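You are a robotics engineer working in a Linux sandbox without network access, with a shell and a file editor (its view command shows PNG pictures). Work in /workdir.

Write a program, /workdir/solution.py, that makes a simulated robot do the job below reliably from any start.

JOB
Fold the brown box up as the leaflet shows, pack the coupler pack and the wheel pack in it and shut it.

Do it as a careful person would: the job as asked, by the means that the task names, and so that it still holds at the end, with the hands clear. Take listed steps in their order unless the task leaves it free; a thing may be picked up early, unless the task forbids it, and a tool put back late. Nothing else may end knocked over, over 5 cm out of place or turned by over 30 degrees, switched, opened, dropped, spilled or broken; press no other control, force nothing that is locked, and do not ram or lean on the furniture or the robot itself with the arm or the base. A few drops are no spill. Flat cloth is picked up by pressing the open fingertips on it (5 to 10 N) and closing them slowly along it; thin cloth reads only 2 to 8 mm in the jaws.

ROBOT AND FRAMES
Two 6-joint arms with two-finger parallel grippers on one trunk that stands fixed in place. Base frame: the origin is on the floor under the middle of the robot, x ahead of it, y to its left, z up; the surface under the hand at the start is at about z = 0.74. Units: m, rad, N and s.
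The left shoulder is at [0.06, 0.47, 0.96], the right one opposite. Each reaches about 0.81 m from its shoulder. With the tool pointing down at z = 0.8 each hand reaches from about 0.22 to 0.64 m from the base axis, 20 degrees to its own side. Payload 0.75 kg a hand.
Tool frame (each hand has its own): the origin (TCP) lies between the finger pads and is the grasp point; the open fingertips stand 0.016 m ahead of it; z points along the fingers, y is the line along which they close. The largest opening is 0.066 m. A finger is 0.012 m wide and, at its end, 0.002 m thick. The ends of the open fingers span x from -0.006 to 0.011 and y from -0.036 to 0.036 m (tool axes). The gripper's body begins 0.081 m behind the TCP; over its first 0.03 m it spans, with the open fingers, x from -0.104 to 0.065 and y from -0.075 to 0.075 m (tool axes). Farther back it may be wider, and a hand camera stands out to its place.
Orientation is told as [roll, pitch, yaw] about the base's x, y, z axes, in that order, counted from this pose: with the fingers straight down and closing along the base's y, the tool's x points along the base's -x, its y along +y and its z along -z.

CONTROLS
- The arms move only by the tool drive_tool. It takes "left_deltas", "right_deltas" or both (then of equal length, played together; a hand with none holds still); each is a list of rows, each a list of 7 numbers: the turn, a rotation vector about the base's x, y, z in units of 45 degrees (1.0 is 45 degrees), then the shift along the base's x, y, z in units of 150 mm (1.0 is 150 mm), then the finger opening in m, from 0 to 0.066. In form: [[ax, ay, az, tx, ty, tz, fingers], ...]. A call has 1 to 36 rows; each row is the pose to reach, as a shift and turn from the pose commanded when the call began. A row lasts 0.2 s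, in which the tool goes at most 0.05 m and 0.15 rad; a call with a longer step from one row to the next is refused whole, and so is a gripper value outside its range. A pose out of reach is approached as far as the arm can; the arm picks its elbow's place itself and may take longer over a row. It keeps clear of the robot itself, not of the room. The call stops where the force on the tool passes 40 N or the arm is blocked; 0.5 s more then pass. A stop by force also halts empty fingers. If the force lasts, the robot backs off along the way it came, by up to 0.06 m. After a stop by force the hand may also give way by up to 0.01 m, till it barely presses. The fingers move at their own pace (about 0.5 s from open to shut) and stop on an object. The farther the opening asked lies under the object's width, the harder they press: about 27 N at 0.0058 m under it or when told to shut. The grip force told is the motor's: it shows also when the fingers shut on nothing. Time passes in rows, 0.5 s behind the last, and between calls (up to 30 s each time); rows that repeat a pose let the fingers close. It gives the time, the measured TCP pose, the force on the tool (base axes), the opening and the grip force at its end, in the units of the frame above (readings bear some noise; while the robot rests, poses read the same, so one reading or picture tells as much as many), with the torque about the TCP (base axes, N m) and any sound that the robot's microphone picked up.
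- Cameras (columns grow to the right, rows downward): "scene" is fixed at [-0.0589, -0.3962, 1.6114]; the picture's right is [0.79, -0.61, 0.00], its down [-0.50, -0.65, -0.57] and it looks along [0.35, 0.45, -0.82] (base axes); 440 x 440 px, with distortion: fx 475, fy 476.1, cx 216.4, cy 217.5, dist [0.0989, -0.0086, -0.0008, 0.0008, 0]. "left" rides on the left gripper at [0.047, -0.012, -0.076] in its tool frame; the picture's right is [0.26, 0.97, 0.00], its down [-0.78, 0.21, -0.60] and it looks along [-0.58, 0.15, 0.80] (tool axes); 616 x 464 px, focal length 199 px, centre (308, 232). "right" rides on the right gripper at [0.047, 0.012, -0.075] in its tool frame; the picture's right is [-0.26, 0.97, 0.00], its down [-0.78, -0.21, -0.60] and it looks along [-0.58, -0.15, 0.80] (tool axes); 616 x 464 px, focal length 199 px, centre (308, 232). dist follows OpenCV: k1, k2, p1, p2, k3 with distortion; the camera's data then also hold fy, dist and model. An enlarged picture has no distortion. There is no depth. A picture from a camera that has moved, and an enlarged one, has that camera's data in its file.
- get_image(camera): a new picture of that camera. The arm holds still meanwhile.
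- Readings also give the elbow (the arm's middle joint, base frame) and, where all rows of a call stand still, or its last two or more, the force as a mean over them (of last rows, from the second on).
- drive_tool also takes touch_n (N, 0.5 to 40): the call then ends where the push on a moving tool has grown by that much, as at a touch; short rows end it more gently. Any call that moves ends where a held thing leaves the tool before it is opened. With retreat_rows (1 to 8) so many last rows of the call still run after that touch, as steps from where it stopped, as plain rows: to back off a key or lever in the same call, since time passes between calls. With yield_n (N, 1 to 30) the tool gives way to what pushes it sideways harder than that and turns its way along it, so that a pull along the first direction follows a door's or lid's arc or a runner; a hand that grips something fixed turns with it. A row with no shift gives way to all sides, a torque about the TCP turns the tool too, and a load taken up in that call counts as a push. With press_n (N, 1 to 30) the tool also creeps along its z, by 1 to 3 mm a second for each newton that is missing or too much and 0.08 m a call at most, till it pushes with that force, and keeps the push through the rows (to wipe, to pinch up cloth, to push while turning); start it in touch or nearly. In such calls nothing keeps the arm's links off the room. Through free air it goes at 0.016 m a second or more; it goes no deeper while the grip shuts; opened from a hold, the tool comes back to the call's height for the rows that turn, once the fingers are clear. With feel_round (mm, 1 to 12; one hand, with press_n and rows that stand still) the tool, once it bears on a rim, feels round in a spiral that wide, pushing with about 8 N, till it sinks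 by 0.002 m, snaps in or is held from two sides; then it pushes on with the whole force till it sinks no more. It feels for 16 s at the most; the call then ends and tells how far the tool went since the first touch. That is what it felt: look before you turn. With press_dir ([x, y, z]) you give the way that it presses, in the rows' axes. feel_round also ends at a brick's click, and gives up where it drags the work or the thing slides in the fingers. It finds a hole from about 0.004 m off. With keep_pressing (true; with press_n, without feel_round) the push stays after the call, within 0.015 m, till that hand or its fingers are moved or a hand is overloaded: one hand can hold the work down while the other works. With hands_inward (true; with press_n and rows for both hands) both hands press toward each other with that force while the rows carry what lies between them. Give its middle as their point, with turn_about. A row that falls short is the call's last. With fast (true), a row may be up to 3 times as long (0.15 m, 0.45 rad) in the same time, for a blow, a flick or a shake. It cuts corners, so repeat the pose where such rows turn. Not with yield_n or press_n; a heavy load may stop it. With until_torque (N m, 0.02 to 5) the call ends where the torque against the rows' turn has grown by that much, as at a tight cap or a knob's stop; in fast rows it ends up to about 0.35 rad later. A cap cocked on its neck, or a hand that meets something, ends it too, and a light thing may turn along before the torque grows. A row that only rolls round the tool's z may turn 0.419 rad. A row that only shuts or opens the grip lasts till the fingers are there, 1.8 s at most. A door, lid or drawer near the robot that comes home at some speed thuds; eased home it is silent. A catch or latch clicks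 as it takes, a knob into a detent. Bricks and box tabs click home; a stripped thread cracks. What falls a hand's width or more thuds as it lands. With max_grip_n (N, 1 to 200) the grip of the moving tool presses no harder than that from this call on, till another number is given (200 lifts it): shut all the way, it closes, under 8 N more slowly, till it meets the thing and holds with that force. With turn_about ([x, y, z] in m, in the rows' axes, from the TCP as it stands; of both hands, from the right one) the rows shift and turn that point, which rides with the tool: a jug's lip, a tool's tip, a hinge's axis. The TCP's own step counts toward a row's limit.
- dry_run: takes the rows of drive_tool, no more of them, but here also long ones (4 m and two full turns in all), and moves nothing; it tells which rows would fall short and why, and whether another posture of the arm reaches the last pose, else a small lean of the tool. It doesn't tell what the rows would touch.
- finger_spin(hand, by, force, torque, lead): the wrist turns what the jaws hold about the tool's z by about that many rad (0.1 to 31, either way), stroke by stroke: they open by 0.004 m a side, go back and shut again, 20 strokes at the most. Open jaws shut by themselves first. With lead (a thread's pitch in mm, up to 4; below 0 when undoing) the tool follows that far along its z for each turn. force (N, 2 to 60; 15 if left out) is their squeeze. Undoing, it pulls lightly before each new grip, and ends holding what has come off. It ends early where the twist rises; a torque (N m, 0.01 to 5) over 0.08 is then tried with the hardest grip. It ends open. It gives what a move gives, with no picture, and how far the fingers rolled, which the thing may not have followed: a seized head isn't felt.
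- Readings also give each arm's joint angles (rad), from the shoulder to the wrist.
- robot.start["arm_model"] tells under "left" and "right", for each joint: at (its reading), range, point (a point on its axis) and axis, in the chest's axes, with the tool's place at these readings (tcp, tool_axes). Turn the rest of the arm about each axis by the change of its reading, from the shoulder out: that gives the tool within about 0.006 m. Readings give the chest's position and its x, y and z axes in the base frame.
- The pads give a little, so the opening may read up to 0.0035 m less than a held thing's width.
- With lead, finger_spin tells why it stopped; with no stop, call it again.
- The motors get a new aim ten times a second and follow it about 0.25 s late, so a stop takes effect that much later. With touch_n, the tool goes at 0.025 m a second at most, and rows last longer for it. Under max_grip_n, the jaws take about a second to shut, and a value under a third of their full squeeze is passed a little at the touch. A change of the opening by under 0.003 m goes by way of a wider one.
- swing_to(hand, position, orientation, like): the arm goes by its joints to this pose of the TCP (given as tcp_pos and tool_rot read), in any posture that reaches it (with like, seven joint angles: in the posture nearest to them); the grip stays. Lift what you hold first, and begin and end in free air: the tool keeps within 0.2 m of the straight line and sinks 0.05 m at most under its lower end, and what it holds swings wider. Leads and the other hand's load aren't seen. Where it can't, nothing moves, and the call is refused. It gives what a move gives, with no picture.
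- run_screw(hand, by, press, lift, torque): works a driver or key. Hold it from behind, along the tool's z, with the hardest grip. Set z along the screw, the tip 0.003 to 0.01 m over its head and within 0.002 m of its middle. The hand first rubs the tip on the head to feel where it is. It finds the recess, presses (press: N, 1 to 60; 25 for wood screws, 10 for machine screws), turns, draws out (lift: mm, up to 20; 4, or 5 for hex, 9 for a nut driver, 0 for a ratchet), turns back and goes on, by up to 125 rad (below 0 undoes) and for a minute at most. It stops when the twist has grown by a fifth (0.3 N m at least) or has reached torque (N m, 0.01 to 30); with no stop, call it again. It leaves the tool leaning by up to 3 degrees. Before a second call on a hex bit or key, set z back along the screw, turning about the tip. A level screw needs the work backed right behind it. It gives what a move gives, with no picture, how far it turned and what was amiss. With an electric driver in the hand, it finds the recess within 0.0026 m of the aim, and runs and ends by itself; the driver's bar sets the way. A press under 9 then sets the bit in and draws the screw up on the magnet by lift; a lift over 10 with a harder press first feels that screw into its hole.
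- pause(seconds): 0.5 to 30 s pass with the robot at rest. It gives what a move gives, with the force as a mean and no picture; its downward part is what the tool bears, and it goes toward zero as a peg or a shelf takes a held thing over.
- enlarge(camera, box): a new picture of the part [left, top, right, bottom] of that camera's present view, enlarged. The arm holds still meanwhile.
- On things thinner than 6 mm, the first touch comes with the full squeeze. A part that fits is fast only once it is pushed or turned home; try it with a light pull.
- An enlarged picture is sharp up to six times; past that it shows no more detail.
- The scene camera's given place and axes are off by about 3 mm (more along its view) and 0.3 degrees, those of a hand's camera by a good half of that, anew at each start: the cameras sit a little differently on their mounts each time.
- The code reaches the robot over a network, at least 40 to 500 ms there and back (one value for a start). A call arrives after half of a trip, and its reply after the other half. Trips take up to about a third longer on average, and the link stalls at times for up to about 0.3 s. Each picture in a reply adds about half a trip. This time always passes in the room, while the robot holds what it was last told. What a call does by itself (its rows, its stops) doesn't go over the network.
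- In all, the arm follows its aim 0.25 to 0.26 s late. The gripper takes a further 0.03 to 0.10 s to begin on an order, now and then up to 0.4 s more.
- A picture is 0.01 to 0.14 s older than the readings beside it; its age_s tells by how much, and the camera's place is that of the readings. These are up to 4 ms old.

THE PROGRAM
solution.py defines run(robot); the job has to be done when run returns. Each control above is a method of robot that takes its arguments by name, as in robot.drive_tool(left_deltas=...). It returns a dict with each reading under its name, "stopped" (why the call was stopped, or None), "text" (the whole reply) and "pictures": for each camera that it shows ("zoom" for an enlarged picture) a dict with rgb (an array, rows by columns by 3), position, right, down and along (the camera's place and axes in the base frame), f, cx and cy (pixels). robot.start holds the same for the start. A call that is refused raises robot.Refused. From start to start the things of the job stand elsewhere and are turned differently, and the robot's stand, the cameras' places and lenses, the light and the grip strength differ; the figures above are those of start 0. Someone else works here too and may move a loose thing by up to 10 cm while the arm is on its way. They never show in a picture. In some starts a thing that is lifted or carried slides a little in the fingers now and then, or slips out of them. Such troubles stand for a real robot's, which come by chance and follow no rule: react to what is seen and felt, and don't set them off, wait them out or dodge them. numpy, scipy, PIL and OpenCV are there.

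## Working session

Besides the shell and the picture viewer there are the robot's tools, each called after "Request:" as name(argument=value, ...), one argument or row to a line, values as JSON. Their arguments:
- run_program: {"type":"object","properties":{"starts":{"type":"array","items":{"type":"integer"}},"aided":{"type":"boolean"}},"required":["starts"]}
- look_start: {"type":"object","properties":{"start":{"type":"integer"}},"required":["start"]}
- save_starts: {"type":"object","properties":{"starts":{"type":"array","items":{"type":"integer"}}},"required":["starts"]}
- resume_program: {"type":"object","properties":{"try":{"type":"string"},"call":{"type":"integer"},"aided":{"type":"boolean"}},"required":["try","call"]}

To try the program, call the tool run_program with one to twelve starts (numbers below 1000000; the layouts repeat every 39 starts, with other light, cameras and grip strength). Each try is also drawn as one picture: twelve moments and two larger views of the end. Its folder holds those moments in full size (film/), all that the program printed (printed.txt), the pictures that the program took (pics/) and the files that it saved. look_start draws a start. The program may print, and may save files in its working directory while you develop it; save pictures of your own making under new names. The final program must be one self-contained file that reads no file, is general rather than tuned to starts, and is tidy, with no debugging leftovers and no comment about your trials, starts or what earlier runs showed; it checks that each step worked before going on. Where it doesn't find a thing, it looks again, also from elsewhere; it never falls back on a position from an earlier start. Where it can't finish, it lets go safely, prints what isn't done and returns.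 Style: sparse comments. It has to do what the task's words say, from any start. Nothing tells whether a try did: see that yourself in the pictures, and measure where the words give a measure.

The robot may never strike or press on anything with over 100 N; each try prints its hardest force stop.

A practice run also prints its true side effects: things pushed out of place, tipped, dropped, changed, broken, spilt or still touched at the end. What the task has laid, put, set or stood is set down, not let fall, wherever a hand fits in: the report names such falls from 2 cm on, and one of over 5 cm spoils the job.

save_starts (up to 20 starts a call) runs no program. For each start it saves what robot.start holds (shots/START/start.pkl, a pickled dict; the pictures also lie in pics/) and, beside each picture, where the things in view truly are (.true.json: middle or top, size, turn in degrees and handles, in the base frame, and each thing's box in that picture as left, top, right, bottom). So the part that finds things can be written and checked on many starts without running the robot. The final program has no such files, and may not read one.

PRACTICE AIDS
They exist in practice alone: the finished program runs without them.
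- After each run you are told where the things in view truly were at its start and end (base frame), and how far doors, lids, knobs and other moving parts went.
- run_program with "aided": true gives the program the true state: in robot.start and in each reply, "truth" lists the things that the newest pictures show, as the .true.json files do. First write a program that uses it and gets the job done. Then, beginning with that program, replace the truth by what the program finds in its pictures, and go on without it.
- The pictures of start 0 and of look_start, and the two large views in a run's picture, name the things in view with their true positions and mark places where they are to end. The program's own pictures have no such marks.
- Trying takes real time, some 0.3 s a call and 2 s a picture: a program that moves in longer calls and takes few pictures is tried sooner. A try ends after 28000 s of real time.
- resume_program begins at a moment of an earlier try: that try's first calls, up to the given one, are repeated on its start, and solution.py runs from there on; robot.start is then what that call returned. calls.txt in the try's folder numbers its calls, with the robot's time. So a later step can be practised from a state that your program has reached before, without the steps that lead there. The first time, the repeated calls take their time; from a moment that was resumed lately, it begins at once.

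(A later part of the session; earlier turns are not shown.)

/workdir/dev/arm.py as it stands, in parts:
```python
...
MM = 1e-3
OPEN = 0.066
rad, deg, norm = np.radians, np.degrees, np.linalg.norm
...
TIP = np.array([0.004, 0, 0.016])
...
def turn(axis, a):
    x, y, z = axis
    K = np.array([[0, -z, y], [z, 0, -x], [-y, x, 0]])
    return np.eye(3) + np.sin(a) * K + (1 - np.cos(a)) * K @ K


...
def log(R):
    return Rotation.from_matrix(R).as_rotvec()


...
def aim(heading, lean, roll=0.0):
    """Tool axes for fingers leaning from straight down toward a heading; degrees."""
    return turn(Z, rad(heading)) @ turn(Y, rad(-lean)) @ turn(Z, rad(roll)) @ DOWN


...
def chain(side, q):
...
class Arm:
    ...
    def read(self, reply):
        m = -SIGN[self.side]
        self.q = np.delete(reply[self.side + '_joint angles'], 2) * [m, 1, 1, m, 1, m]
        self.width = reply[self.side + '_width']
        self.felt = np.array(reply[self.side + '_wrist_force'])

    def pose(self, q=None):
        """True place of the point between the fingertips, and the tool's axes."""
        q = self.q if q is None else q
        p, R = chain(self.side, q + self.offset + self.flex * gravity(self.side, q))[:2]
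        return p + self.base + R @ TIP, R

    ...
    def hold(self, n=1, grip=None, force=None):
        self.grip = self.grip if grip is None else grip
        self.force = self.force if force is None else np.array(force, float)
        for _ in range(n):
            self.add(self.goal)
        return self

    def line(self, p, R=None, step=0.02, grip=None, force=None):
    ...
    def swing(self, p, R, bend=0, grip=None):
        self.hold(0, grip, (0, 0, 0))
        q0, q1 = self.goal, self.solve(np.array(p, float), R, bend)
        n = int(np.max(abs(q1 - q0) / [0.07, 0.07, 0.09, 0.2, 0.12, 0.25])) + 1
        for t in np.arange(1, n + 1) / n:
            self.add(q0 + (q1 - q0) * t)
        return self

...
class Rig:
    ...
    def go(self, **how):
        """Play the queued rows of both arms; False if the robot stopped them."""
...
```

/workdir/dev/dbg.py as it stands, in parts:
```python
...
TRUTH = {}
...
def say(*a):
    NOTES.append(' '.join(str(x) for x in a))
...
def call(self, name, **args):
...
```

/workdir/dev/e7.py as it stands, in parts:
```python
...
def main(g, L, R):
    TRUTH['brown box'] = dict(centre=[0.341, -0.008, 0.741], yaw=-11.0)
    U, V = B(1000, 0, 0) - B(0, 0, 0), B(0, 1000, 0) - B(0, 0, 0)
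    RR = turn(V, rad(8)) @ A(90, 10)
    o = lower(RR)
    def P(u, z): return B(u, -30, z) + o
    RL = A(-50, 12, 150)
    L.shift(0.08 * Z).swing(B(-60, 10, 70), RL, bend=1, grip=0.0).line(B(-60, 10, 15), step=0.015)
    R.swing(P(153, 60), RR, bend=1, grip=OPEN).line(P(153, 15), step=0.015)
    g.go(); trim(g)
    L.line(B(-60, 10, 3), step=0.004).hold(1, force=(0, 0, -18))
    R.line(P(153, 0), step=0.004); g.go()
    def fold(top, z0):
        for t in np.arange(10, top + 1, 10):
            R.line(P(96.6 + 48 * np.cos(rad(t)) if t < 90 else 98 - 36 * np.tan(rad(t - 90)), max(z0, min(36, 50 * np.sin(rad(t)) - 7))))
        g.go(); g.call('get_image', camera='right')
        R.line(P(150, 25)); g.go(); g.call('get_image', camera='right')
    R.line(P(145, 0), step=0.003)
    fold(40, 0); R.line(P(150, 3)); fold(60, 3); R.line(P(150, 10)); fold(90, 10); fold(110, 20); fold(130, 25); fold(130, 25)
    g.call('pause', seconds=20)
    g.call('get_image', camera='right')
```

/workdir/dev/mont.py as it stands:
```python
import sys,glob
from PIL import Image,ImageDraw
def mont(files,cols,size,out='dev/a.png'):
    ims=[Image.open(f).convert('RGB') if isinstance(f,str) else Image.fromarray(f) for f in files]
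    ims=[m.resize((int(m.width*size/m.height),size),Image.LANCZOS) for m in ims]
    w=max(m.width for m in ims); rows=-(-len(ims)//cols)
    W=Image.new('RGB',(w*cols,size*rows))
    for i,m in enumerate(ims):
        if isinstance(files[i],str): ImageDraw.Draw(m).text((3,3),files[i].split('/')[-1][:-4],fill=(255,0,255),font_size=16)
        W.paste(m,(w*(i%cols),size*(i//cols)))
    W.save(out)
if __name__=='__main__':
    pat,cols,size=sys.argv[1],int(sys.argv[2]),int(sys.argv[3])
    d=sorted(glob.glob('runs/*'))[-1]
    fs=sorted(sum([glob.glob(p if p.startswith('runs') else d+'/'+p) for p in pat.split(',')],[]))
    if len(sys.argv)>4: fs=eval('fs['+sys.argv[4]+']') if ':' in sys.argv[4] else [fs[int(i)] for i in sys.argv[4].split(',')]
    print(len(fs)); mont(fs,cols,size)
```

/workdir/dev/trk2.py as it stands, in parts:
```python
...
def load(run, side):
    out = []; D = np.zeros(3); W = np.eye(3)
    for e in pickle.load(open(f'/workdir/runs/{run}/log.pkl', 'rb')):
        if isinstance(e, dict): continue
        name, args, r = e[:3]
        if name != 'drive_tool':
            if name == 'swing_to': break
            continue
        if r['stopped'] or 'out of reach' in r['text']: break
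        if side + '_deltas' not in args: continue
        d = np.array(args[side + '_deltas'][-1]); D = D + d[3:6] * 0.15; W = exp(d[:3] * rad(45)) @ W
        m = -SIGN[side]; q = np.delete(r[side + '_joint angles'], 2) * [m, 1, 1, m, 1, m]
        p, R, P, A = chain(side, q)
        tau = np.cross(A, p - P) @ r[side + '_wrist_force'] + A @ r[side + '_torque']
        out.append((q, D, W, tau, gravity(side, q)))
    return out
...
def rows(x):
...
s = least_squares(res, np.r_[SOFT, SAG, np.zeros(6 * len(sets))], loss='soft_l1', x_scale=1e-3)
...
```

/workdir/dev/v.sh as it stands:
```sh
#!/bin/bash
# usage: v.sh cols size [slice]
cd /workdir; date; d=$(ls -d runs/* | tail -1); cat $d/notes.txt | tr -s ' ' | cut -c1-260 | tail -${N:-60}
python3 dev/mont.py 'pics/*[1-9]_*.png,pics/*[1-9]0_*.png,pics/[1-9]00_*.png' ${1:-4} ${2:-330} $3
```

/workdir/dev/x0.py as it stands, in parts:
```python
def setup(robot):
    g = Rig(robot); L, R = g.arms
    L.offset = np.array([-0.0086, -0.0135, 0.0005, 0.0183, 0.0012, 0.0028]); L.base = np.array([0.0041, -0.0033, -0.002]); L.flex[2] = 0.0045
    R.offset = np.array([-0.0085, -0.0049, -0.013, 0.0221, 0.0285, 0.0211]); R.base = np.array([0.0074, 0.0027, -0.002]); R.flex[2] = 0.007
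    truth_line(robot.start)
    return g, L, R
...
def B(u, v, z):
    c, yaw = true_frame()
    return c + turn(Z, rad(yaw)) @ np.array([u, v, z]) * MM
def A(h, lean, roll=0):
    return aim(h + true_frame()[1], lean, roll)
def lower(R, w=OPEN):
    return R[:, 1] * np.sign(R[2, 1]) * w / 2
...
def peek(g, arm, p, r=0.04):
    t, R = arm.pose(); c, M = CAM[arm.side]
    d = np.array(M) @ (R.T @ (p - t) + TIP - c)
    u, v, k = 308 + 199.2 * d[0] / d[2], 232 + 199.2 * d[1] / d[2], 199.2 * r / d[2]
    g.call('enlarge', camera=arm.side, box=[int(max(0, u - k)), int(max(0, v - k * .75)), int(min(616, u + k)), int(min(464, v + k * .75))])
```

```bash
cd /workdir && cat >> dev/trk2.py <<'EOF'
E, T, G = rows(s.x[12:])
if len(sys.argv) == 2:
    for i in range(0, len(E), 4): print((E[i] * 1000).round(1), T[i], G[i, 1:5])
EOF
python3 dev/trk2.py 007_start8 | tr -s ' '; python3 dev/trk2.py 011_start1 013_start1 015_start1 016_start1 017_start1 019_start1
```

```text
[('007_start8', 'left', 57), ('007_start8', 'right', 57)]
[ 1.35 9.34 3.83 3.61 0.66 30.35] [-63.53 1.27 4.64 54.18 25.27 -34.96] [ 3. 11.82 4.04 3.11 5.06 3.88]
[ 1.7 10.3 -12.6 -16.6 -5.4 9.8] [-0.14 -1.28 -1.46 -0.18 -0.24 0.02] [5.2 3.24 0.17 0.15]
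[ 0.7 -27.1 -8.2 -4.1 -2.9 1.6] [-0.15 0.3 -2.15 -0.29 -1.55 -0.06] [5.19 3.1 0.13 0.14]
[ 2.2 -26.6 -6.4 -5.9 4.2 0.9] [ 0.54 0.4 -1.95 -0. -1.46 -0.01] [5.28 3.11 0.14 0.16]
[ -8.2 7.2 -20. -14.3 -4.2 -4.6] [-0.48 0.44 2.54 0.33 1.21 0.07] [4.99 3.14 0.2 0.13]
[ -5.2 3.9 -7.2 -10.3 -4.8 -1.1] [ 0.59 -1.43 -1.41 0.05 -0.3 0.05] [5.54 3.5 0.21 0.23]
[ 4.9 12.9 -8. -19.1 -14.7 5.4] [-0.05 -1.05 -1.23 -0.14 -0.21 0.03] [5.09 3.1 0.18 0.15]
[ 4.6 5.8 -24.9 -16.3 8.1 7.2] [-0.72 0.55 2.47 0.19 1.2 0.01] [5.06 2.97 0.22 0.01]
[ -1. 8. -29.9 -3.6 9.7 5.2] [-0.22 0.34 2.85 0.09 1.52 -0.05] [5.26 3.32 0.16 0.15]
[ 1. -21.1 -29.8 -16.5 -3.9 11.8] [-0.16 1.68 1.23 0.2 0.31 0.05] [5.65 3.25 0.19 0.19]
[ -1.2 5.4 -26.3 -7.6 -6.4 9.6] [ 0.13 0.18 2.33 0.19 1.46 -0.03] [5.64 3.5 0.15 0.29]
[ 4. 6.8 -5.3 -3.4 -12.4 -8.6] [-0.16 -0.86 -0.7 -0.2 0.05 -0.02] [5.59 2.73 0.14 0.06]
[ 3.8 -26.8 -1.7 -4.2 -13.9 -6.2] [ 0.17 0.25 -2.01 -0.22 -1.15 -0.06] [4.79 3.38 0.15 0.22]
[ 1.5 8.3 -25.1 -0.4 1.9 2.2] [-0.12 0.18 2.16 0.02 1.16 -0.05] [ 5.11 2.88 0.12 -0. ]
[ 2. 6.3 -26.7 -10. -1.2 -11.6] [-0.64 0.42 2.56 0.2 1.56 0.07] [5.29 3.05 0.17 0.15]
[-12.4 2.4 -2.2 -11.7 -10.9 -17. ] [ 0.07 -1.24 -0.88 -0.07 0.05 0.04] [5.38 3.07 0.2 0.11]
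[ 5.4 6.9 -14.2 4.9 -5.9 8.1] [0.18 0.18 1.14 0.05 0.74 0.04] [ 8.17 3.79 -0.09 0.26]
[ 0.8 -41.1 -22.5 3.6 -8.8 10.2] [ 0.18 2.44 1.06 -0.06 -0.16 0.01] [ 8.36 3.89 -0.18 0.3 ]
[ 3.7 9.4 -21.8 7.2 -19.7 2.9] [-0.16 0.94 3.06 -0.28 2.37 0.02] [ 8.02 4.05 -0.15 0.44]
[ 2.3 -38.3 -9.3 5.4 -11.2 3.5] [-1.15 -0.05 -3.46 0.13 -2.55 0.02] [ 8.13 3.79 -0.17 0.29]
[ 2. -36.8 -27.8 3.7 -17.5 10.5] [ 0.36 2.81 1.76 -0.13 0.52 0.03] [ 8.32 3.96 -0.21 0.35]
[ -4.1 -40.9 -1.7 14.5 -18.7 -0.6] [-0.17 -0.37 -3.87 0.26 -2.79 -0.08] [ 8.15 3.81 -0.16 0.28]
[ 1.8 9.4 -34.4 11. 2.6 7.1] [ 0.94 1.58 4.29 -0.34 2.81 -0.04] [ 8.45 3.84 -0.19 0.3 ]
[ 1. -39.5 -4.3 19.5 -17. -9.7] [-1.58 -0.52 -3.66 -0.11 -2.71 -0.05] [ 8.01 4.05 -0.17 0.44]
[ -0.9 -40.7 -6.6 13.1 -3.4 -3. ] [-0.64 -0.11 -3.56 0.17 -3.13 -0.02] [ 8.3 3.76 -0.21 0.22]
[ -0.9 -47.1 -11.1 4.5 -8. -4.6] [-0.23 2.96 2.02 -0.26 0.35 0.06] [ 8. 3.99 -0.19 0.4 ]
[ 2.7 10.3 -13.9 16. 1.7 3. ] [-0.37 -1.65 -1.1 0.04 -0.4 -0.05] [ 8.25 3.83 -0.25 0.26]
[ -4.7 -26.7 -42.3 9.7 -8.3 -7.5] [-0.53 2.94 1.8 -0.18 0.51 0.07] [ 8. 4.04 -0.11 0.46]
[ -4. -34. -29.3 15.9 -6.5 -5.6] [ 0.71 2.4 0.84 -0.06 -0.31 -0.06] [ 8.59 3.89 -0.24 0.3 ]
[ -0.6 16.6 -37.1 1.6 -6.9 3. ] [ 0.27 0.15 2.27 -0.12 2.07 0.07] [ 8.21 4. -0.23 0.38]
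[('011_start1', 'right', 8), ('013_start1', 'right', 5), ('015_start1', 'right', 5), ('016_start1', 'right', 5), ('017_start1', 'right', 8), ('019_start1', 'left', 3), ('019_start1', 'right', 15)]
[ 3.68  4.07  2.55 15.7  -0.59 14.02] [1205.3     2.32   -3.91   27.18  -16.48  467.52] [ 1.77 18.56  3.14  2.41  2.85  2.4 ]
```

```bash
cd /workdir && sed -i "s/tau = np.cross(A, p - P) @ r\[side + '_wrist_force'\] + A @ r\[side + '_torque'\]/tau = np.cross(A, P[4] - P) @ r[side + '_wrist_force']; tau[3:] = (A @ r[side + '_torque'])[3:]/" dev/trk2.py && python3 dev/trk2.py 007_start8 | tr -s ' ' | awk 'NR<3 || NR%3==0'; python3 dev/trk2.py 011_start1 013_start1 015_start1 016_start1 017_start1 019_start1 | tail -1
```

```text
[('007_start8', 'left', 57), ('007_start8', 'right', 57)]
[ 4.52 12.07 8.3 63.75 26.25 27.6 ] [-458.23 2.56 1.8 18.92 -5.48 53.21] [2.64 3.64 4.27 2.05 3.87 3.84]
[ 2. 1.3 -4.2 -11. -0.8 10.1] [-0.14 -1. -1.18 0.04 0.21 0.02] [5.2 3.24 0.17 0.15]
[ -7.2 -1.9 -12. -8. 0.9 -4.8] [-0.06 -0.76 1.33 0.1 -0.18 0.07] [4.99 3.14 0.2 0.13]
[ 5.2 -2.8 -16.5 -11.1 12.4 8.4] [-0.31 -0.6 1.32 0.04 -0.16 0.01] [5.06 2.97 0.22 0.01]
[ -1.2 -4. -17.6 -1.2 -1.7 8.4] [ 0.33 -1.3 0.85 -0.02 0.21 -0.03] [5.64 3.5 0.15 0.29]
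[ 1.3 -0.5 -15.6 5.1 4.5 2.9] [-0.01 -0.98 1.01 -0.06 -0.17 -0.05] [ 5.11 2.88 0.12 -0. ]
[ 5.6 -5.2 -3.5 0.6 4.3 4.6] [ 0.09 -0.55 0.4 0.06 -0.22 0.04] [ 8.17 3.79 -0.09 0.26]
[ 1.7 -50.5 0. -0.4 0.3 1.2] [-0.36 2.38 -1.02 0.05 0.26 0.02] [ 8.13 3.79 -0.17 0.29]
[ 1.5 -3.7 -22.3 5.8 12.3 4.1] [ 0.1 -1.13 1.58 -0.07 -0.25 -0.04] [ 8.45 3.84 -0.19 0.3 ]
[ -0.7 -58.1 -5.2 -2.1 4.9 -6.1] [-0.13 2.57 1.63 0.08 -0.29 0.06] [ 8. 3.99 -0.19 0.4 ]
[ -4.9 -46.9 -18.2 9.7 3.5 -8.6] [ 0.79 2.69 1.13 -0.04 -0.1 -0.06] [ 8.59 3.89 -0.24 0.3 ]
[ 5.63  6.53  4.66 29.79 18.92 21.46] [-2118.73     4.54    -3.46    -2.99   -15.25   545.43] [1.46 8.75 2.53 1.27 3.16 2.17]
```

```bash
cd /workdir && python3 - <<'EOF'
s=open('dev/e7.py').read()
s=s.replace("R.line(P(145, 0), step=0.003)","R.line(P(137, -1), step=0.003); g.go(); g.call('get_image', camera='right')")
s=s.replace("96.6 + 48 * np.cos(rad(t)) if t < 90 else 98 -","92 + 47 * np.cos(rad(t)) if t < 90 else 94 -").replace("50 * np.sin(rad(t)) - 7","50 * np.sin(rad(t)) - 9")
s=s.replace("fold(40, 0); R.line(P(150, 3)); fold(60, 3); R.line(P(150, 10)); fold(90, 10)","fold(40, -1); R.line(P(150, 0)); fold(60, 0); R.line(P(150, 5)); fold(90, 5)")
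s=s.replace("R.line(P(150, 25))","R.line(P(150, 15))")
open('dev/e7.py','w').write(s)
EOF
cat dev/arm.py dev/dbg.py dev/x0.py dev/e7.py > solution.py; python3 dev/mock.py 018_start1:14
```

```text
mock ok, 58 s
```

Request:
resume_program(
  try="018_start1",
  call=14,
  aided=true,
)

```text
start 1: the program ran to its end; ended at 97 s after 31 calls; force stops 0; side effects: spares box is still touched; picture: runs/020_start1/film.png
truly, at the start (base frame, m): brown box middle [0.357, -0.009, 0.741], turned -8.0 degrees; coupler pack middle [0.313, 0.369, 0.748], turned 94.0 degrees; brown box inside top [0.357, -0.008, 0.743], turned -8.0 degrees; wheel pack middle [0.481, -0.398, 0.748], turned 45.0 degrees; brown box inner wall middle [0.337, -0.16, 0.741], turned to -0.0 degrees (shut 90.0, open 0.0); brown box right front ear middle [0.465, -0.12, 0.741], turned to -0.0 degrees (shut 90.0, open 0.0); brown box wall top middle [0.34, -0.132, 0.741], turned to -0.0 degrees (shut 90.0, open 0.0); brown box front wall middle [0.344, -0.103, 0.741], turned to -0.0 degrees (shut 90.0, open 0.0); brown box back wall middle [0.37, 0.084, 0.741], turned to -0.0 degrees (shut 90.0, open 0.0); brown box lid middle [0.382, 0.173, 0.741], turned to -0.0 degrees (shut 90.0, open 0.0); brown box right side middle [0.478, -0.026, 0.741], turned to 0.0 degrees (shut 90.0, open 0.0); brown box left back ear middle [0.249, 0.1, 0.741], turned to 0.0 degrees (shut 90.0, open 0.0); brown box left lid wing middle [0.272, 0.191, 0.741], turned to 0.0 degrees (shut 90.0, open 0.0); brown box left front ear middle [0.223, -0.087, 0.741], turned to -0.0 degrees (shut 90.0, open 0.0); brown box lid flap middle [0.393, 0.257, 0.741], turned to 0.0 degrees (shut 90.0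, open 0.0); brown box left side middle [0.236, 0.007, 0.741], turned to 0.0 degrees (shut 90.0, open 0.0)
truly, at the end (base frame, m): brown box middle [0.339, -0.011, 0.741], turned -13.0 degrees; coupler pack middle [0.313, 0.369, 0.748], turned 94.0 degrees; brown box inside top [0.339, -0.009, 0.743], turned -13.0 degrees; wheel pack middle [0.481, -0.398, 0.748], turned 45.0 degrees; brown box right side middle [0.442, -0.034, 0.765], turned to 68.3 degrees (shut 90.0, open 0.0); brown box left side middle [0.219, 0.016, 0.742], turned to 0.2 degrees (shut 90.0, open 0.0); brown box right front ear middle [0.421, -0.127, 0.765], turned to 0.1 degrees (shut 90.0, open 0.0); brown box left back ear middle [0.24, 0.108, 0.742], turned to 0.3 degrees (shut 90.0, open 0.0); brown box back wall middle [0.359, 0.081, 0.741], turned to 0.1 degrees (shut 90.0, open 0.0); brown box right back ear middle [0.463, 0.058, 0.765], turned to 0.0 degrees (shut 90.0, open 0.0); brown box front wall middle [0.318, -0.103, 0.742], turned to 0.1 degrees (shut 90.0, open 0.0); brown box wall top middle [0.311, -0.132, 0.742], turned to -0.1 degrees (shut 90.0, open 0.0); brown box left lid wing middle [0.271, 0.196, 0.742], turned to 0.0 degrees (shut 90.0, open 0.0); brown box inner wall middle [0.305, -0.159, 0.742], turned to -0.0 degrees (shut 90.0, open 0.0); brown box lid middle [0.379, 0.169, 0.742], turned to -0.1 degrees (shut 90.0, open 0.0); brown box right lid wing middle [0.488, 0.147, 0.742], turned to 0.1 degrees (shut 90.0, open 0.0)
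truly, parts that move: brown box inner wall turns from 90 (shut) to 0 (open) degrees: -0 at the start, -0 to -0 on the way, -0 at the end; brown box right front ear turns from 90 (shut) to 0 (open) degrees: -0 at the start, -0 to 0.3 on the way, 0.1 at the end; brown box wall top turns from 90 (shut) to 0 (open) degrees: -0 at the start, -0.1 to -0 on the way, -0.1 at the end; brown box front wall turns from 90 (shut) to 0 (open) degrees: -0 at the start, -0 to 0.2 on the way, 0.1 at the end; brown box back wall turns from 90 (shut) to 0 (open) degrees: -0 at the start, -0 to 0.1 on the way, 0.1 at the end; brown box lid turns from 90 (shut) to 0 (open) degrees: -0 at the start, -0.1 to -0 on the way, -0.1 at the end; brown box right side turns from 90 (shut) to 0 (open) degrees: 0 at the start, 0 to 131.4 on the way, 68.3 at the end; brown box left back ear turns from 90 (shut) to 0 (open) degrees: 0 at the start, 0 to 0.3 on the way, 0.3 at the end
```

```bash
cd /workdir && dev/v.sh 5 220
```

```text
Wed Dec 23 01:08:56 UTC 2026
1 drive 46.5 l: e[18. 4.2 46.6] F[ 5. -7. -4.] w0.0/21 r: e[ -2.8 -2.2 -14. ] F[-2. -2. 2.] w66.0/0
2 drive 48.6 l: e[-2.7 0.5 -5.8] F[ 1. -2. 3.] w0.0/21 r: e[ -2.3 -3.3 -15.1] F[-2. -1. 4.] w66.0/0
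3 drive 50.2 l: e[-3.6 1.9 0.4] F[-4. 2. 21.] w0.0/22 r: e[ 0.6 -1.5 -0.4] F[3. 1. 2.] w65.6/0
4 drive 52.0 r: e[ 9. -0.6 6.8] F[16. 10. -4.] w66.0/0
5 pic right box [0.341, -0.009, 0.741] -11.0 t0 sR=11
6 drive 53.5 r: e[ 8. -3.9 2.3] F[14. 8. -6.] w66.0/0
7 pic right box [0.339, -0.01, 0.741] -12.0 t0 sR=35
8 drive 54.6 r: e[3.3 0.8 5.7] F[-9. -9. 2.] w66.0/0
9 pic right box [0.339, -0.01, 0.741] -12.0 t0 sR=12
10 drive 56.7 r: e[ 8.9 -2.1 4. ] F[13. 8. -4.] w66.0/0
11 pic right box [0.338, -0.011, 0.741] -13.0 t0 sR=57
12 drive 57.8 r: e[2.9 1.3 5.8] F[-9. -8. 1.] w66.0/0
13 pic right box [0.338, -0.011, 0.741] -13.0 t0 sR=25
14 drive 60.5 r: e[ 7.3 -2. 1.9] F[12. 7. -5.] w66.0/0
15 pic right box [0.338, -0.011, 0.741] -13.0 t0 sR=86
16 drive 61.8 r: e[3.3 1.9 5. ] F[-9. -8. 3.] w66.0/0
17 pic right box [0.338, -0.011, 0.741] -13.0 t0 sR=41
18 drive 64.7 r: e[ 7.3 -0.7 3.7] F[11. 10. -4.] w66.0/0
19 pic right box [0.338, -0.011, 0.741] -13.0 t0 sR=106
20 drive 66.2 r: e[1.7 1.6 5. ] F[-9. -8. 2.] w66.0/0
21 pic right box [0.338, -0.011, 0.741] -13.0 t0 sR=52
22 drive 69.6 r: e[7.1 0.2 5.1] F[11. 9. -4.] w66.0/0
23 pic right box [0.338, -0.011, 0.741] -13.0 t0 sR=131
24 drive 71.3 r: e[1.8 1.7 4.6] F[-9. -8. 1.] w66.0/0
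25 pic right box [0.338, -0.011, 0.741] -13.0 t0 sR=65
26 drive 74.6 r: e[6.7 0. 4.8] F[11. 9. -4.] w66.0/0
27 pic right box [0.339, -0.011, 0.741] -13.0 t0 sR=131
28 drive 76.3 r: e[2.1 2. 4.4] F[-9. -8. 3.] w66.0/0
29 pic right box [0.339, -0.011, 0.741] -13.0 t0 sR=68
30 pause 97.0
31 pic right box [0.339, -0.011, 0.741] -13.0 t0 sR=68
14
```

View /workdir/dev/a.png

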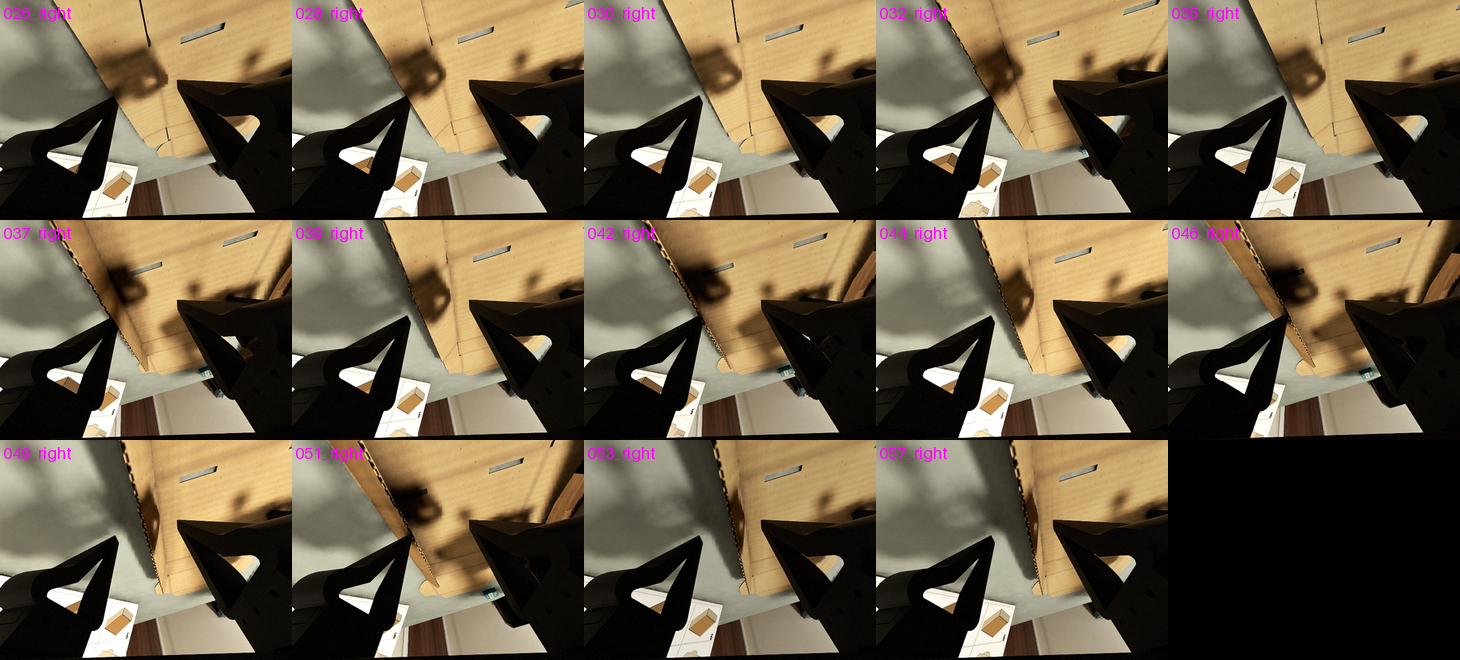

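```bash
cd /workdir && cat > dev/e8.py <<'EOF'
def trim(g):
    for a in g.arms[1:]:
        (p, R), (p0, R0) = chain(a.side, a.q)[:2], chain(a.side, a.goal)[:2]
        a.sent = a.sent[0] + p - p0, R @ R0.T @ a.sent[1]
def main(g, L, R):
    TRUTH['brown box'] = dict(centre=[0.339, -0.011, 0.741], yaw=-13.0)
    U, V = B(1000, 0, 0) - B(0, 0, 0), B(0, 1000, 0) - B(0, 0, 0)
    RR = turn(V, rad(8)) @ A(90, 10)
    o = lower(RR)
    def P(u, z): return B(u, -30, z) + o
    pic = lambda: g.call('get_image', camera='right')
    R.line(P(140, 50)); g.go(); trim(g)
    R.line(P(130, 34)).line(P(94, 34), step=0.01).line(P(64, 34), step=0.01); g.go(); pic()
    g.call('pause', seconds=30); pic()
    R.line(P(140, 30)); g.go(); pic()
    for z in (22, 12, 4):
        R.line(P(94, 34), step=0.015).line(P(64, 32), step=0.01).line(P(55, 22), step=0.005).line(P(52, z), step=0.005); g.go(); pic()
        R.line(P(70, 36)).line(P(140, 34)); g.go(); pic()
    g.call('pause', seconds=30); pic()
EOF
cat dev/arm.py dev/dbg.py dev/x0.py dev/e8.py > solution.py; python3 dev/mock.py 020_start1:30
```

```text
mock ok, 81 s
```

Request:
resume_program(
  try="020_start1",
  call=44,
  aided=true,
)

```text
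start 1: the program ran to its end; ended at 179 s after 21 calls; force stops 0; side effects: spares box is still touched; picture: runs/021_start1/film.png
truly, at the start (base frame, m): brown box middle [0.357, -0.009, 0.741], turned -8.0 degrees; coupler pack middle [0.313, 0.369, 0.748], turned 94.0 degrees; brown box inside top [0.357, -0.008, 0.743], turned -8.0 degrees; wheel pack middle [0.481, -0.398, 0.748], turned 45.0 degrees; brown box inner wall middle [0.337, -0.16, 0.741], turned to -0.0 degrees (shut 90.0, open 0.0); brown box right front ear middle [0.465, -0.12, 0.741], turned to -0.0 degrees (shut 90.0, open 0.0); brown box wall top middle [0.34, -0.132, 0.741], turned to -0.0 degrees (shut 90.0, open 0.0); brown box front wall middle [0.344, -0.103, 0.741], turned to -0.0 degrees (shut 90.0, open 0.0); brown box back wall middle [0.37, 0.084, 0.741], turned to -0.0 degrees (shut 90.0, open 0.0); brown box lid middle [0.382, 0.173, 0.741], turned to -0.0 degrees (shut 90.0, open 0.0); brown box right side middle [0.478, -0.026, 0.741], turned to 0.0 degrees (shut 90.0, open 0.0); brown box left back ear middle [0.249, 0.1, 0.741], turned to 0.0 degrees (shut 90.0, open 0.0); brown box left lid wing middle [0.272, 0.191, 0.741], turned to 0.0 degrees (shut 90.0, open 0.0); brown box left front ear middle [0.223, -0.087, 0.741], turned to -0.0 degrees (shut 90.0, open 0.0); brown box lid flap middle [0.393, 0.257, 0.741], turned to 0.0 degrees (shut 90.0, open 0.0); brown box left side middle [0.236, 0.007, 0.741], turned to 0.0 degrees (shut 90.0, open 0.0)
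truly, at the end (base frame, m): brown box middle [0.339, -0.011, 0.741], turned -13.0 degrees; coupler pack middle [0.313, 0.369, 0.748], turned 94.0 degrees; brown box inside top [0.339, -0.009, 0.743], turned -13.0 degrees; wheel pack middle [0.481, -0.398, 0.748], turned 45.0 degrees; brown box right side middle [0.435, -0.033, 0.767], turned to 85.2 degrees (shut 90.0, open 0.0); brown box left side middle [0.22, 0.016, 0.742], turned to 0.2 degrees (shut 90.0, open 0.0); brown box right front ear middle [0.422, -0.126, 0.766], turned to -15.0 degrees (shut 90.0, open 0.0); brown box left back ear middle [0.241, 0.108, 0.742], turned to 0.3 degrees (shut 90.0, open 0.0); brown box back wall middle [0.36, 0.082, 0.741], turned to 0.1 degrees (shut 90.0, open 0.0); brown box right back ear middle [0.463, 0.057, 0.766], turned to -14.9 degrees (shut 90.0, open 0.0); brown box front wall middle [0.318, -0.103, 0.742], turned to 0.0 degrees (shut 90.0, open 0.0); brown box wall top middle [0.312, -0.132, 0.742], turned to -0.1 degrees (shut 90.0, open 0.0); brown box inner wall middle [0.305, -0.159, 0.742], turned to -0.0 degrees (shut 90.0, open 0.0); brown box left lid wing middle [0.272, 0.196, 0.742], turned to 0.0 degrees (shut 90.0, open 0.0); brown box lid middle [0.379, 0.169, 0.742], turned to -0.1 degrees (shut 90.0, open 0.0); brown box right lid wing middle [0.488, 0.147, 0.742], turned to 0.1 degrees (shut 90.0, open 0.0)
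truly, parts that move: brown box inner wall turns from 90 (shut) to 0 (open) degrees: -0 at the start, -0 to -0 on the way, -0 at the end; brown box right front ear turns from 90 (shut) to 0 (open) degrees: -0 at the start, -32.4 to 0.3 on the way, -15 at the end; brown box wall top turns from 90 (shut) to 0 (open) degrees: -0 at the start, -0.1 to -0 on the way, -0.1 at the end; brown box front wall turns from 90 (shut) to 0 (open) degrees: -0 at the start, -0 to 0.2 on the way, 0 at the end; brown box back wall turns from 90 (shut) to 0 (open) degrees: -0 at the start, -0 to 0.1 on the way, 0.1 at the end; brown box lid turns from 90 (shut) to 0 (open) degrees: -0 at the start, -0.1 to -0 on the way, -0.1 at the end; brown box right side turns from 90 (shut) to 0 (open) degrees: 0 at the start, 0 to 148.5 on the way, 85.2 at the end; brown box left back ear turns from 90 (shut) to 0 (open) degrees: 0 at the start, 0 to 0.3 on the way, 0.3 at the end
```

```bash
cd /workdir && tail -3 runs/020_start1/calls.txt; dev/v.sh 5 220
```

```text
43 76.4 s get_image
44 97.0 s pause
45 97.0 s get_image
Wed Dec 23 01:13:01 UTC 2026
1 drive 98.0 r: e[ -2.4 -4.6 -10.8] F[10. 9. -4.] w66.0/0
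2 drive 100.1 r: e[ 5.9 -1. 1.5] F[11. 8. -3.] w66.0/0
3 pic right box [0.339, -0.011, 0.741] -13.0 t0 sR=131
4 pause 130.8
5 pic right box [0.339, -0.011, 0.741] -13.0 t0 sR=130
6 drive 132.5 r: e[0.5 0.8 1.7] F[-8. -8. 2.] w66.0/0
7 pic right box [0.339, -0.011, 0.741] -13.0 t0 sR=78
8 drive 135.6 r: e[14.1 -2.6 6. ] F[14. 7. -1.] w66.0/0
9 pic right box [0.339, -0.011, 0.741] -13.0 t0 sR=140 feR=-12 beR=-12
10 drive 137.4 r: e[1.6 0.7 2.3] F[-10. -8. 1.] w66.0/0
11 pic right box [0.339, -0.011, 0.741] -13.0 t0 sR=80
12 drive 140.9 r: e[12. -1. 12.7] F[ 4. -7. 17.] w66.0/0
13 pic right box [0.339, -0.011, 0.741] -13.0 t0 sR=146 feR=-25 beR=-25
14 drive 142.9 r: e[ 1. -0.1 1.5] F[-9. -8. 1.] w66.0/0
15 pic right box [0.339, -0.011, 0.741] -13.0 t0 sR=83 feR=-9 beR=-9
16 drive 146.6 r: e[13.7 0.5 18.6] F[ 1. -8. 21.] w65.8/0
17 pic right box [0.339, -0.011, 0.741] -13.0 t0 sR=148 feR=-32 beR=-32
18 drive 148.6 r: e[ 2.7 -0.4 1.5] F[-5. -4. 2.] w66.0/0
19 pic right box [0.339, -0.011, 0.741] -13.0 t0 sR=85 feR=-15 beR=-15
20 pause 179.3
21 pic right box [0.339, -0.011, 0.741] -13.0 t0 sR=85 feR=-15 beR=-15
10
```

```bash
cd /workdir && cat > dev/e9.py <<'EOF'
def main(g, L, R):
    R.swing([0.36, -0.2, 0.95], aim(90, 75, 180), bend=0)
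    for roll, grip in ((0, OPEN), (90, OPEN), (90, 0.0)):
        L.swing([0.38, 0.12, 0.80], aim(0, 0, roll), bend=1, grip=grip).hold(3); g.go()
        peek(g, R, np.array([0.38, 0.12, 0.92]), 0.19)
    R.swing([0.33, -0.3, 0.9], aim(60, 0), bend=1); L.swing([0.35, 0.1, 0.80], aim(-90, 0), bend=1, grip=OPEN); g.go()
    for y in (0.0, 0.2):
      for name, Rt in (('h-90', aim(-90, 0)), ('h0', aim(0, 0)), ('h0l30', aim(0, 30))):
        ok = None
        for x in np.arange(0.38, 0.19, -0.02):
            p = np.array([x, y, 0.745]) - Rt @ TIP
            r = g.robot.dry_run(left_deltas=[np.r_[log(Rt @ L.sent[1].T) / rad(45), (p - L.sent[0]) / 0.15, OPEN].tolist()])
            if 'body' in r['text'] or 'short' in r['text'].replace('fall short', ''): break
            ok = x
        say(y, name, ok, r['text'][-120:])
EOF
cat dev/arm.py dev/dbg.py dev/x0.py dev/e9.py > solution.py; python3 dev/mock.py
```

```text
Traceback (most recent call last):
  File "/workdir/solution.py", line 256, in run
    main(g, L, R)
    ~~~~^^^^^^^^^
  File "/workdir/solution.py", line 288, in main
    r = g.robot.dry_run(left_deltas=[np.r_[log(Rt @ L.sent[1].T) / rad(45), (p - L.sent[0]) / 0.15, OPEN].tolist()])
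        ^^^^^^^^^^^^^^^
AttributeError: 'Mock' object has no attribute 'dry_run'
```

Request:
run_program(
  starts=[1],
  aided=true,
)

```text
start 1: the program ran to its end; ended at 21 s after 55 calls; force stops 0; side effects: none; picture: runs/022_start1/film.png
truly, at the start (base frame, m): brown box middle [0.357, -0.009, 0.741], turned -8.0 degrees; coupler pack middle [0.313, 0.369, 0.748], turned 94.0 degrees; brown box inside top [0.357, -0.008, 0.743], turned -8.0 degrees; wheel pack middle [0.481, -0.398, 0.748], turned 45.0 degrees; brown box inner wall middle [0.337, -0.16, 0.741], turned to -0.0 degrees (shut 90.0, open 0.0); brown box right front ear middle [0.465, -0.12, 0.741], turned to -0.0 degrees (shut 90.0, open 0.0); brown box wall top middle [0.34, -0.132, 0.741], turned to -0.0 degrees (shut 90.0, open 0.0); brown box front wall middle [0.344, -0.103, 0.741], turned to -0.0 degrees (shut 90.0, open 0.0); brown box back wall middle [0.37, 0.084, 0.741], turned to -0.0 degrees (shut 90.0, open 0.0); brown box lid middle [0.382, 0.173, 0.741], turned to -0.0 degrees (shut 90.0, open 0.0); brown box right side middle [0.478, -0.026, 0.741], turned to 0.0 degrees (shut 90.0, open 0.0); brown box left back ear middle [0.249, 0.1, 0.741], turned to 0.0 degrees (shut 90.0, open 0.0); brown box left lid wing middle [0.272, 0.191, 0.741], turned to 0.0 degrees (shut 90.0, open 0.0); brown box left front ear middle [0.223, -0.087, 0.741], turned to -0.0 degrees (shut 90.0, open 0.0); brown box lid flap middle [0.393, 0.257, 0.741], turned to 0.0 degrees (shut 90.0, open 0.0); brown box left side middle [0.236, 0.007, 0.741], turned to 0.0 degrees (shut 90.0, open 0.0)
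truly, at the end (base frame, m): brown box middle [0.357, -0.009, 0.741], turned -8.0 degrees; coupler pack middle [0.313, 0.369, 0.748], turned 94.0 degrees; brown box inside top [0.357, -0.008, 0.743], turned -8.0 degrees; wheel pack middle [0.481, -0.398, 0.748], turned 45.0 degrees; brown box back wall middle [0.37, 0.084, 0.741], turned to -0.0 degrees (shut 90.0, open 0.0); brown box lid middle [0.382, 0.173, 0.741], turned to -0.0 degrees (shut 90.0, open 0.0); brown box left back ear middle [0.249, 0.1, 0.741], turned to 0.0 degrees (shut 90.0, open 0.0); brown box left lid wing middle [0.272, 0.191, 0.741], turned to 0.0 degrees (shut 90.0, open 0.0); brown box right back ear middle [0.491, 0.068, 0.741], turned to 0.0 degrees (shut 90.0, open 0.0); brown box left side middle [0.236, 0.007, 0.741], turned to 0.0 degrees (shut 90.0, open 0.0); brown box right lid wing middle [0.492, 0.161, 0.741], turned to 0.0 degrees (shut 90.0, open 0.0); brown box lid flap middle [0.393, 0.257, 0.741], turned to 0.0 degrees (shut 90.0, open 0.0); brown box right side middle [0.478, -0.026, 0.741], turned to 0.0 degrees (shut 90.0, open 0.0); brown box front wall middle [0.344, -0.103, 0.741], turned to -0.0 degrees (shut 90.0, open 0.0); brown box inner wall middle [0.337, -0.16, 0.741], turned to -0.0 degrees (shut 90.0, open 0.0); brown box left front ear middle [0.223, -0.087, 0.741], turned to -0.0 degrees (shut 90.0, open 0.0)
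truly, parts that move: brown box inner wall turns from 90 (shut) to 0 (open) degrees: -0 at the start, -0 to -0 on the way, -0 at the end; brown box right front ear turns from 90 (shut) to 0 (open) degrees: -0 at the start, -0 to -0 on the way, -0 at the end; brown box wall top turns from 90 (shut) to 0 (open) degrees: -0 at the start, -0 to -0 on the way, -0 at the end; brown box front wall turns from 90 (shut) to 0 (open) degrees: -0 at the start, -0 to -0 on the way, -0 at the end; brown box back wall turns from 90 (shut) to 0 (open) degrees: -0 at the start, -0 to -0 on the way, -0 at the end; brown box lid turns from 90 (shut) to 0 (open) degrees: -0 at the start, -0 to -0 on the way, -0 at the end; brown box right side turns from 90 (shut) to 0 (open) degrees: 0 at the start, 0 to 0 on the way, 0 at the end; brown box left back ear turns from 90 (shut) to 0 (open) degrees: 0 at the start, 0 to 0 on the way, 0 at the end
```

```bash
cd /workdir && dev/v.sh 3 450 && cat > dev/hand.py <<'EOF'
import pickle, glob
exec(open('/workdir/dev/arm.py').read()); exec(open('/workdir/dev/dbg.py').read()); exec(open('/workdir/dev/x0.py').read())
lg = pickle.load(open(sorted(glob.glob('runs/*'))[-1] + '/log.pkl', 'rb'))
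class Rb: start = lg[0][2]
g, L, R = setup(Rb)
ims = []
for i in (0, 2, 4):
    for a in g.arms: a.read(lg[i][2])
    c = lg[i + 1][2]['pictures']['zoom']
    p0, R0 = chain('right', R.q)[:2]; p1, R1 = R.pose(); p1 = p1 - R1 @ TIP; D = R1 @ R0.T
    pos = p1 + D @ (c['position'] - p0); M = np.array([c['right'], c['down'], c['along']]) @ D.T
    t, T = L.pose()
    a, d = np.meshgrid(np.arange(-130, 130, 0.5), np.arange(260, -20, -0.5))
    P = t + (a[..., None] * T[:, 0 if i == 0 else 1] - d[..., None] * T[:, 2]) * MM
    Q = (P - pos) @ M.T
    im = cv2.remap(np.asarray(c['rgb']), (c['cx'] + c['f'] * Q[..., 0] / Q[..., 2]).astype('f4'), (c['cy'] + c['f'] * Q[..., 1] / Q[..., 2]).astype('f4'), 1)
    im = (255 * (im / 255) ** 0.5).astype('u1')
    for k in range(20, 520, 40): im[:, k] = (255, 0, 0) if k == 260 else (0, 200, 255)
    for k in range(0, 560, 40): im[k] = (255, 0, 0) if k in (520, 320, 120) else (0, 200, 255)
    ims.append(im); print((T.T @ (pos - t) * 1000))
cv2.imwrite('dev/a.png', np.hstack(ims)[..., ::-1])
EOF
python3 dev/hand.py
```

```text
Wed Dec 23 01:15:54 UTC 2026
1 drive 4.6 l: e[ 0. -0.2 -3.6] F[-0. 0. 2.] w66.0/0 r: e[-0.8 0.1 -3.6] F[ 7. 1. -4.] w66.0/0
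2 pic right box [0.357, -0.009, 0.741] -8.0 t0 
3 drive 8.7 l: e[ 1.1 -0.5 -2.8] F[ 6. -6. -4.] w66.0/0
4 pic right box [0.357, -0.009, 0.741] -8.0 t0 
5 drive 10.6 l: e[ 1.4 -0.7 -1.8] F[ 4. -5. -4.] w0.0/23
6 pic right box [0.357, -0.009, 0.741] -8.0 t0 
7 drive 18.0 l: e[ 0.8 -3. -0.6] F[-3. 2. 3.] w66.0/0 r: e[ 1.4 1.6 -2.7] F[ 2. -0. -4.] w66.0/0
0.0 h-90 0.2599999999999999 lear posture reaches the last pose from here; it does with the tool turned by [0.0, 0.262, 0.0] rad about the base axes)
0.0 h0 0.23999999999999988 r posture reaches the last pose from here; it does with the tool turned by [-0.192, 0.192, 0.0] rad about the base axes)
0.0 h0l30 0.2799999999999999 osture reaches the last pose from here; it does with the tool turned by [-0.332, 0.367, -0.175] rad about the base axes)
0.2 h-90 0.2599999999999999 lear posture reaches the last pose from here; it does with the tool turned by [0.0, 0.262, 0.0] rad about the base axes)
0.2 h0 0.23999999999999988 r posture reaches the last pose from here; it does with the tool turned by [-0.192, 0.192, 0.0] rad about the base axes)
0.2 h0l30 0.2799999999999999 osture reaches the last pose from here; it does with the tool turned by [-0.332, 0.367, -0.175] rad about the base axes)
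3
[  10.  -396.4 -216.6]
[ 399.8   12.9 -209.5]
[ 400.    13.  -208.1]
```

View /workdir/dev/a.png

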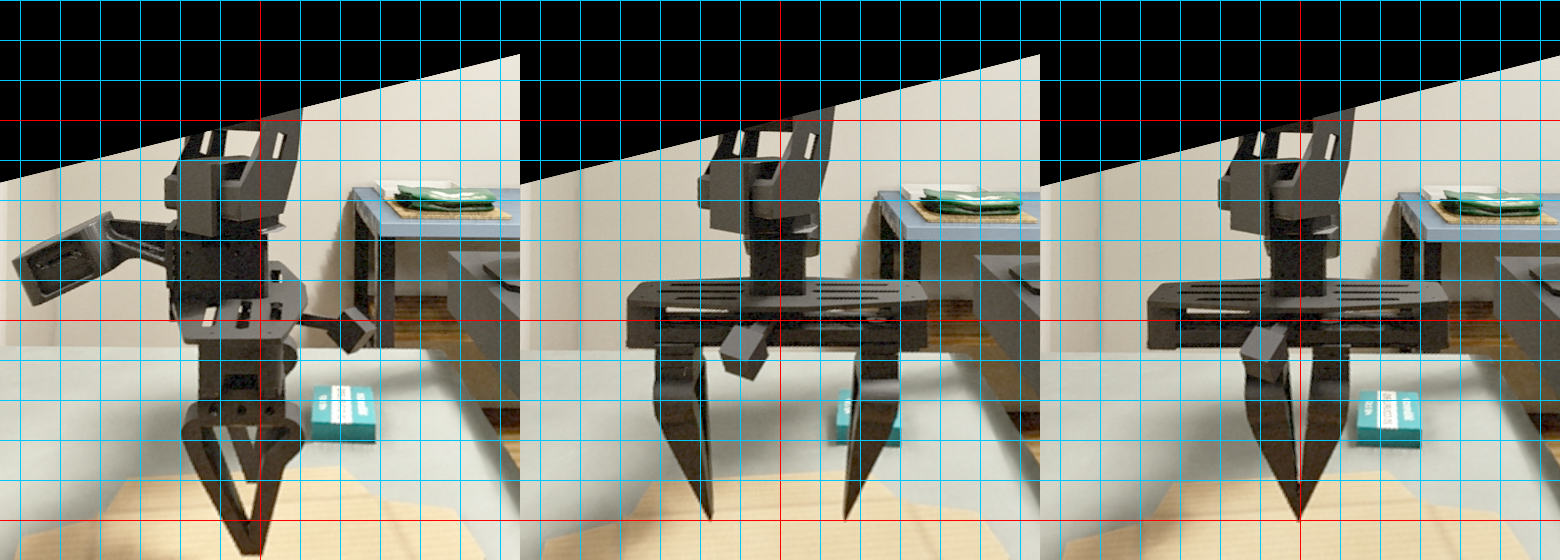

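```bash
cd /workdir && cat dev/top.py | head -60; python3 - <<'EOF'
import json,glob,numpy as np
for s in range(39):
    T={}
    for f in glob.glob(f'shots/{s}/pics/*.true.json'):
        for t in json.load(open(f))['things']: T[t['name']]=t
    b=T.get('brown box'); l=T.get('box leaflet')
    o=f"{s} box {b['centre'][0]:.2f} {b['centre'][1]:.2f} {b['yaw']:.0f}" if b else f'{s} -'
    for n in('coupler pack','wheel pack'):
        o+=f" | {T[n]['centre'][0]:.2f} {T[n]['centre'][1]:.2f}" if n in T else ' | -'
    if l: o+=f" | leaf {l['centre'][0]:.2f} {l['centre'][1]:.2f} {l['yaw']+90:.0f}"
    print(o)
EOF
```

```text
import pickle,numpy as np,cv2,json
from PIL import Image
def proj(c,P):
    D=P-c['position'];z=D@c['along'];x=D@c['right']/z;y=D@c['down']/z
    if 'dist' in c:
        k1,k2,p1,p2,k3=c['dist'];r=x*x+y*y;s=1+k1*r+k2*r*r
        x,y=x*s+2*p1*x*y+p2*(r+2*x*x),y*s+p1*(r+2*y*y)+2*p2*x*y
    return (c['f']*x+c['cx']-.5).astype('f4'),(c.get('fy',c['f'])*y+c['cy']-.5).astype('f4')
C=[pickle.load(open(f'shots/{s}/start.pkl','rb'))['pictures']['scene'] for s in range(39)]
print({c.get('model') for c in C},[int(c['f']) for c in C])
xs=np.arange(0.12,0.26,0.002);zs=np.arange(0.78,0.88,0.002)
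S=0
for c in C:
    Xg,Zg=np.meshgrid(xs,zs);g=c['rgb'].mean(2).astype('f4')
    for y in np.arange(-0.2,0.2,0.02):
        v=cv2.remap(g,*proj(c,np.dstack([Xg,Xg*0+y,Zg])),cv2.INTER_LINEAR);S=S+np.clip(np.diff(v,axis=1),0,None)**2
i,j=np.unravel_index(S.argmax(),S.shape);print('platform edge',xs[j]+.001,zs[i])
ims=[]
for s,c in enumerate(C):
    Yg,Xg=np.meshgrid(np.arange(0.7,-0.6,-0.005),np.arange(0.85,0.0,-0.005))
    o=cv2.remap(c['rgb'],*proj(c,np.dstack([Xg,Yg,Xg*0+.741])),cv2.INTER_LINEAR)
    o[10::20,::4]=(0,255,255);o[::4,140]=(0,255,255)
    cv2.putText(o,str(s),(3,165),0,0.5,(255,0,255),2);ims.append(o)
ims+=[ims[0]*0]*3
Image.fromarray(np.vstack([np.hstack(ims[i*7:i*7+7]) for i in range(6)])).save('dev/a.png')
0 box 0.33 -0.07 9 | 0.41 0.41 | 0.34 -0.34
1 box 0.36 -0.01 -8 | 0.31 0.37 | 0.48 -0.40
2 box 0.43 0.01 -174 | 0.41 0.30 | 0.33 -0.34
3 box 0.35 -0.06 -13 | 0.37 0.33 | 0.40 -0.37
4 box 0.40 0.01 -23 | 0.35 0.33 | 0.42 -0.28
5 box 0.35 -0.11 -38 | 0.48 0.22 | 0.54 -0.30
6 box 0.30 -0.09 7 | 0.36 0.31 | 0.51 -0.39
7 box 0.41 -0.18 -2 | 0.37 0.24 | 0.63 -0.48
8 box 0.42 -0.02 11 | 0.47 0.35 | 0.45 -0.30
9 box 0.36 -0.13 4 | 0.40 0.29 | 0.38 -0.39
10 box 0.43 -0.05 -9 | 0.41 0.35 | 0.47 -0.36
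11 box 0.39 -0.01 13 | 0.35 0.40 | 0.40 -0.43
12 box 0.41 -0.06 22 | 0.33 0.36 | 0.35 -0.27
13 box 0.37 -0.09 -6 | 0.57 0.26 | 0.33 -0.37
14 box 0.38 -0.02 18 | 0.32 0.51 | 0.30 -0.32
15 box 0.29 -0.06 -18 | 0.32 0.29 | 0.42 -0.43 | leaf 0.61 0.05 2
16 box 0.45 -0.03 1 | 0.53 0.35 | 0.38 -0.30
17 box 0.39 -0.11 37 | 0.54 0.41 | 0.42 -0.46
18 box 0.42 -0.04 9 | 0.31 0.39 | 0.37 -0.31
19 box 0.28 -0.06 10 | 0.44 0.31 | 0.39 -0.34
20 box 0.34 0.05 -13 | 0.53 0.35 | 0.46 -0.33
21 box 0.36 -0.07 5 | 0.31 0.29 | 0.33 -0.32
22 box 0.42 -0.06 165 | 0.47 0.28 | 0.38 -0.45
23 box 0.39 -0.01 16 | 0.32 0.37 | 0.39 -0.35
24 box 0.36 -0.10 8 | 0.40 0.31 | 0.43 -0.44
25 box 0.34 -0.02 -11 | 0.32 0.50 | 0.46 -0.33
26 box 0.32 -0.12 -24 | 0.39 0.27 | 0.34 -0.41
27 box 0.34 -0.01 -13 | 0.59 0.35 | 0.47 -0.42
28 box 0.36 -0.07 -36 | 0.57 0.31 | 0.30 -0.35
29 box 0.44 -0.11 27 | 0.51 0.36 | 0.39 -0.40
30 box 0.43 -0.12 27 | 0.48 0.33 | 0.44 -0.41
31 box 0.42 -0.18 -15 | 0.34 0.31 | 0.29 -0.41
32 box 0.38 -0.00 -8 | 0.40 0.36 | 0.27 -0.24
33 box 0.37 -0.15 1 | 0.30 0.26 | 0.51 -0.34
34 box 0.39 -0.10 -3 | 0.48 0.30 | 0.62 -0.41
35 box 0.36 -0.04 35 | 0.40 0.34 | 0.32 -0.35
36 box 0.39 0.03 -25 | 0.57 0.38 | 0.32 -0.22
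37 box 0.29 -0.10 4 | 0.33 0.28 | 0.37 -0.38
38 box 0.46 -0.09 -3 | 0.29 0.38 | 0.42 -0.34
```

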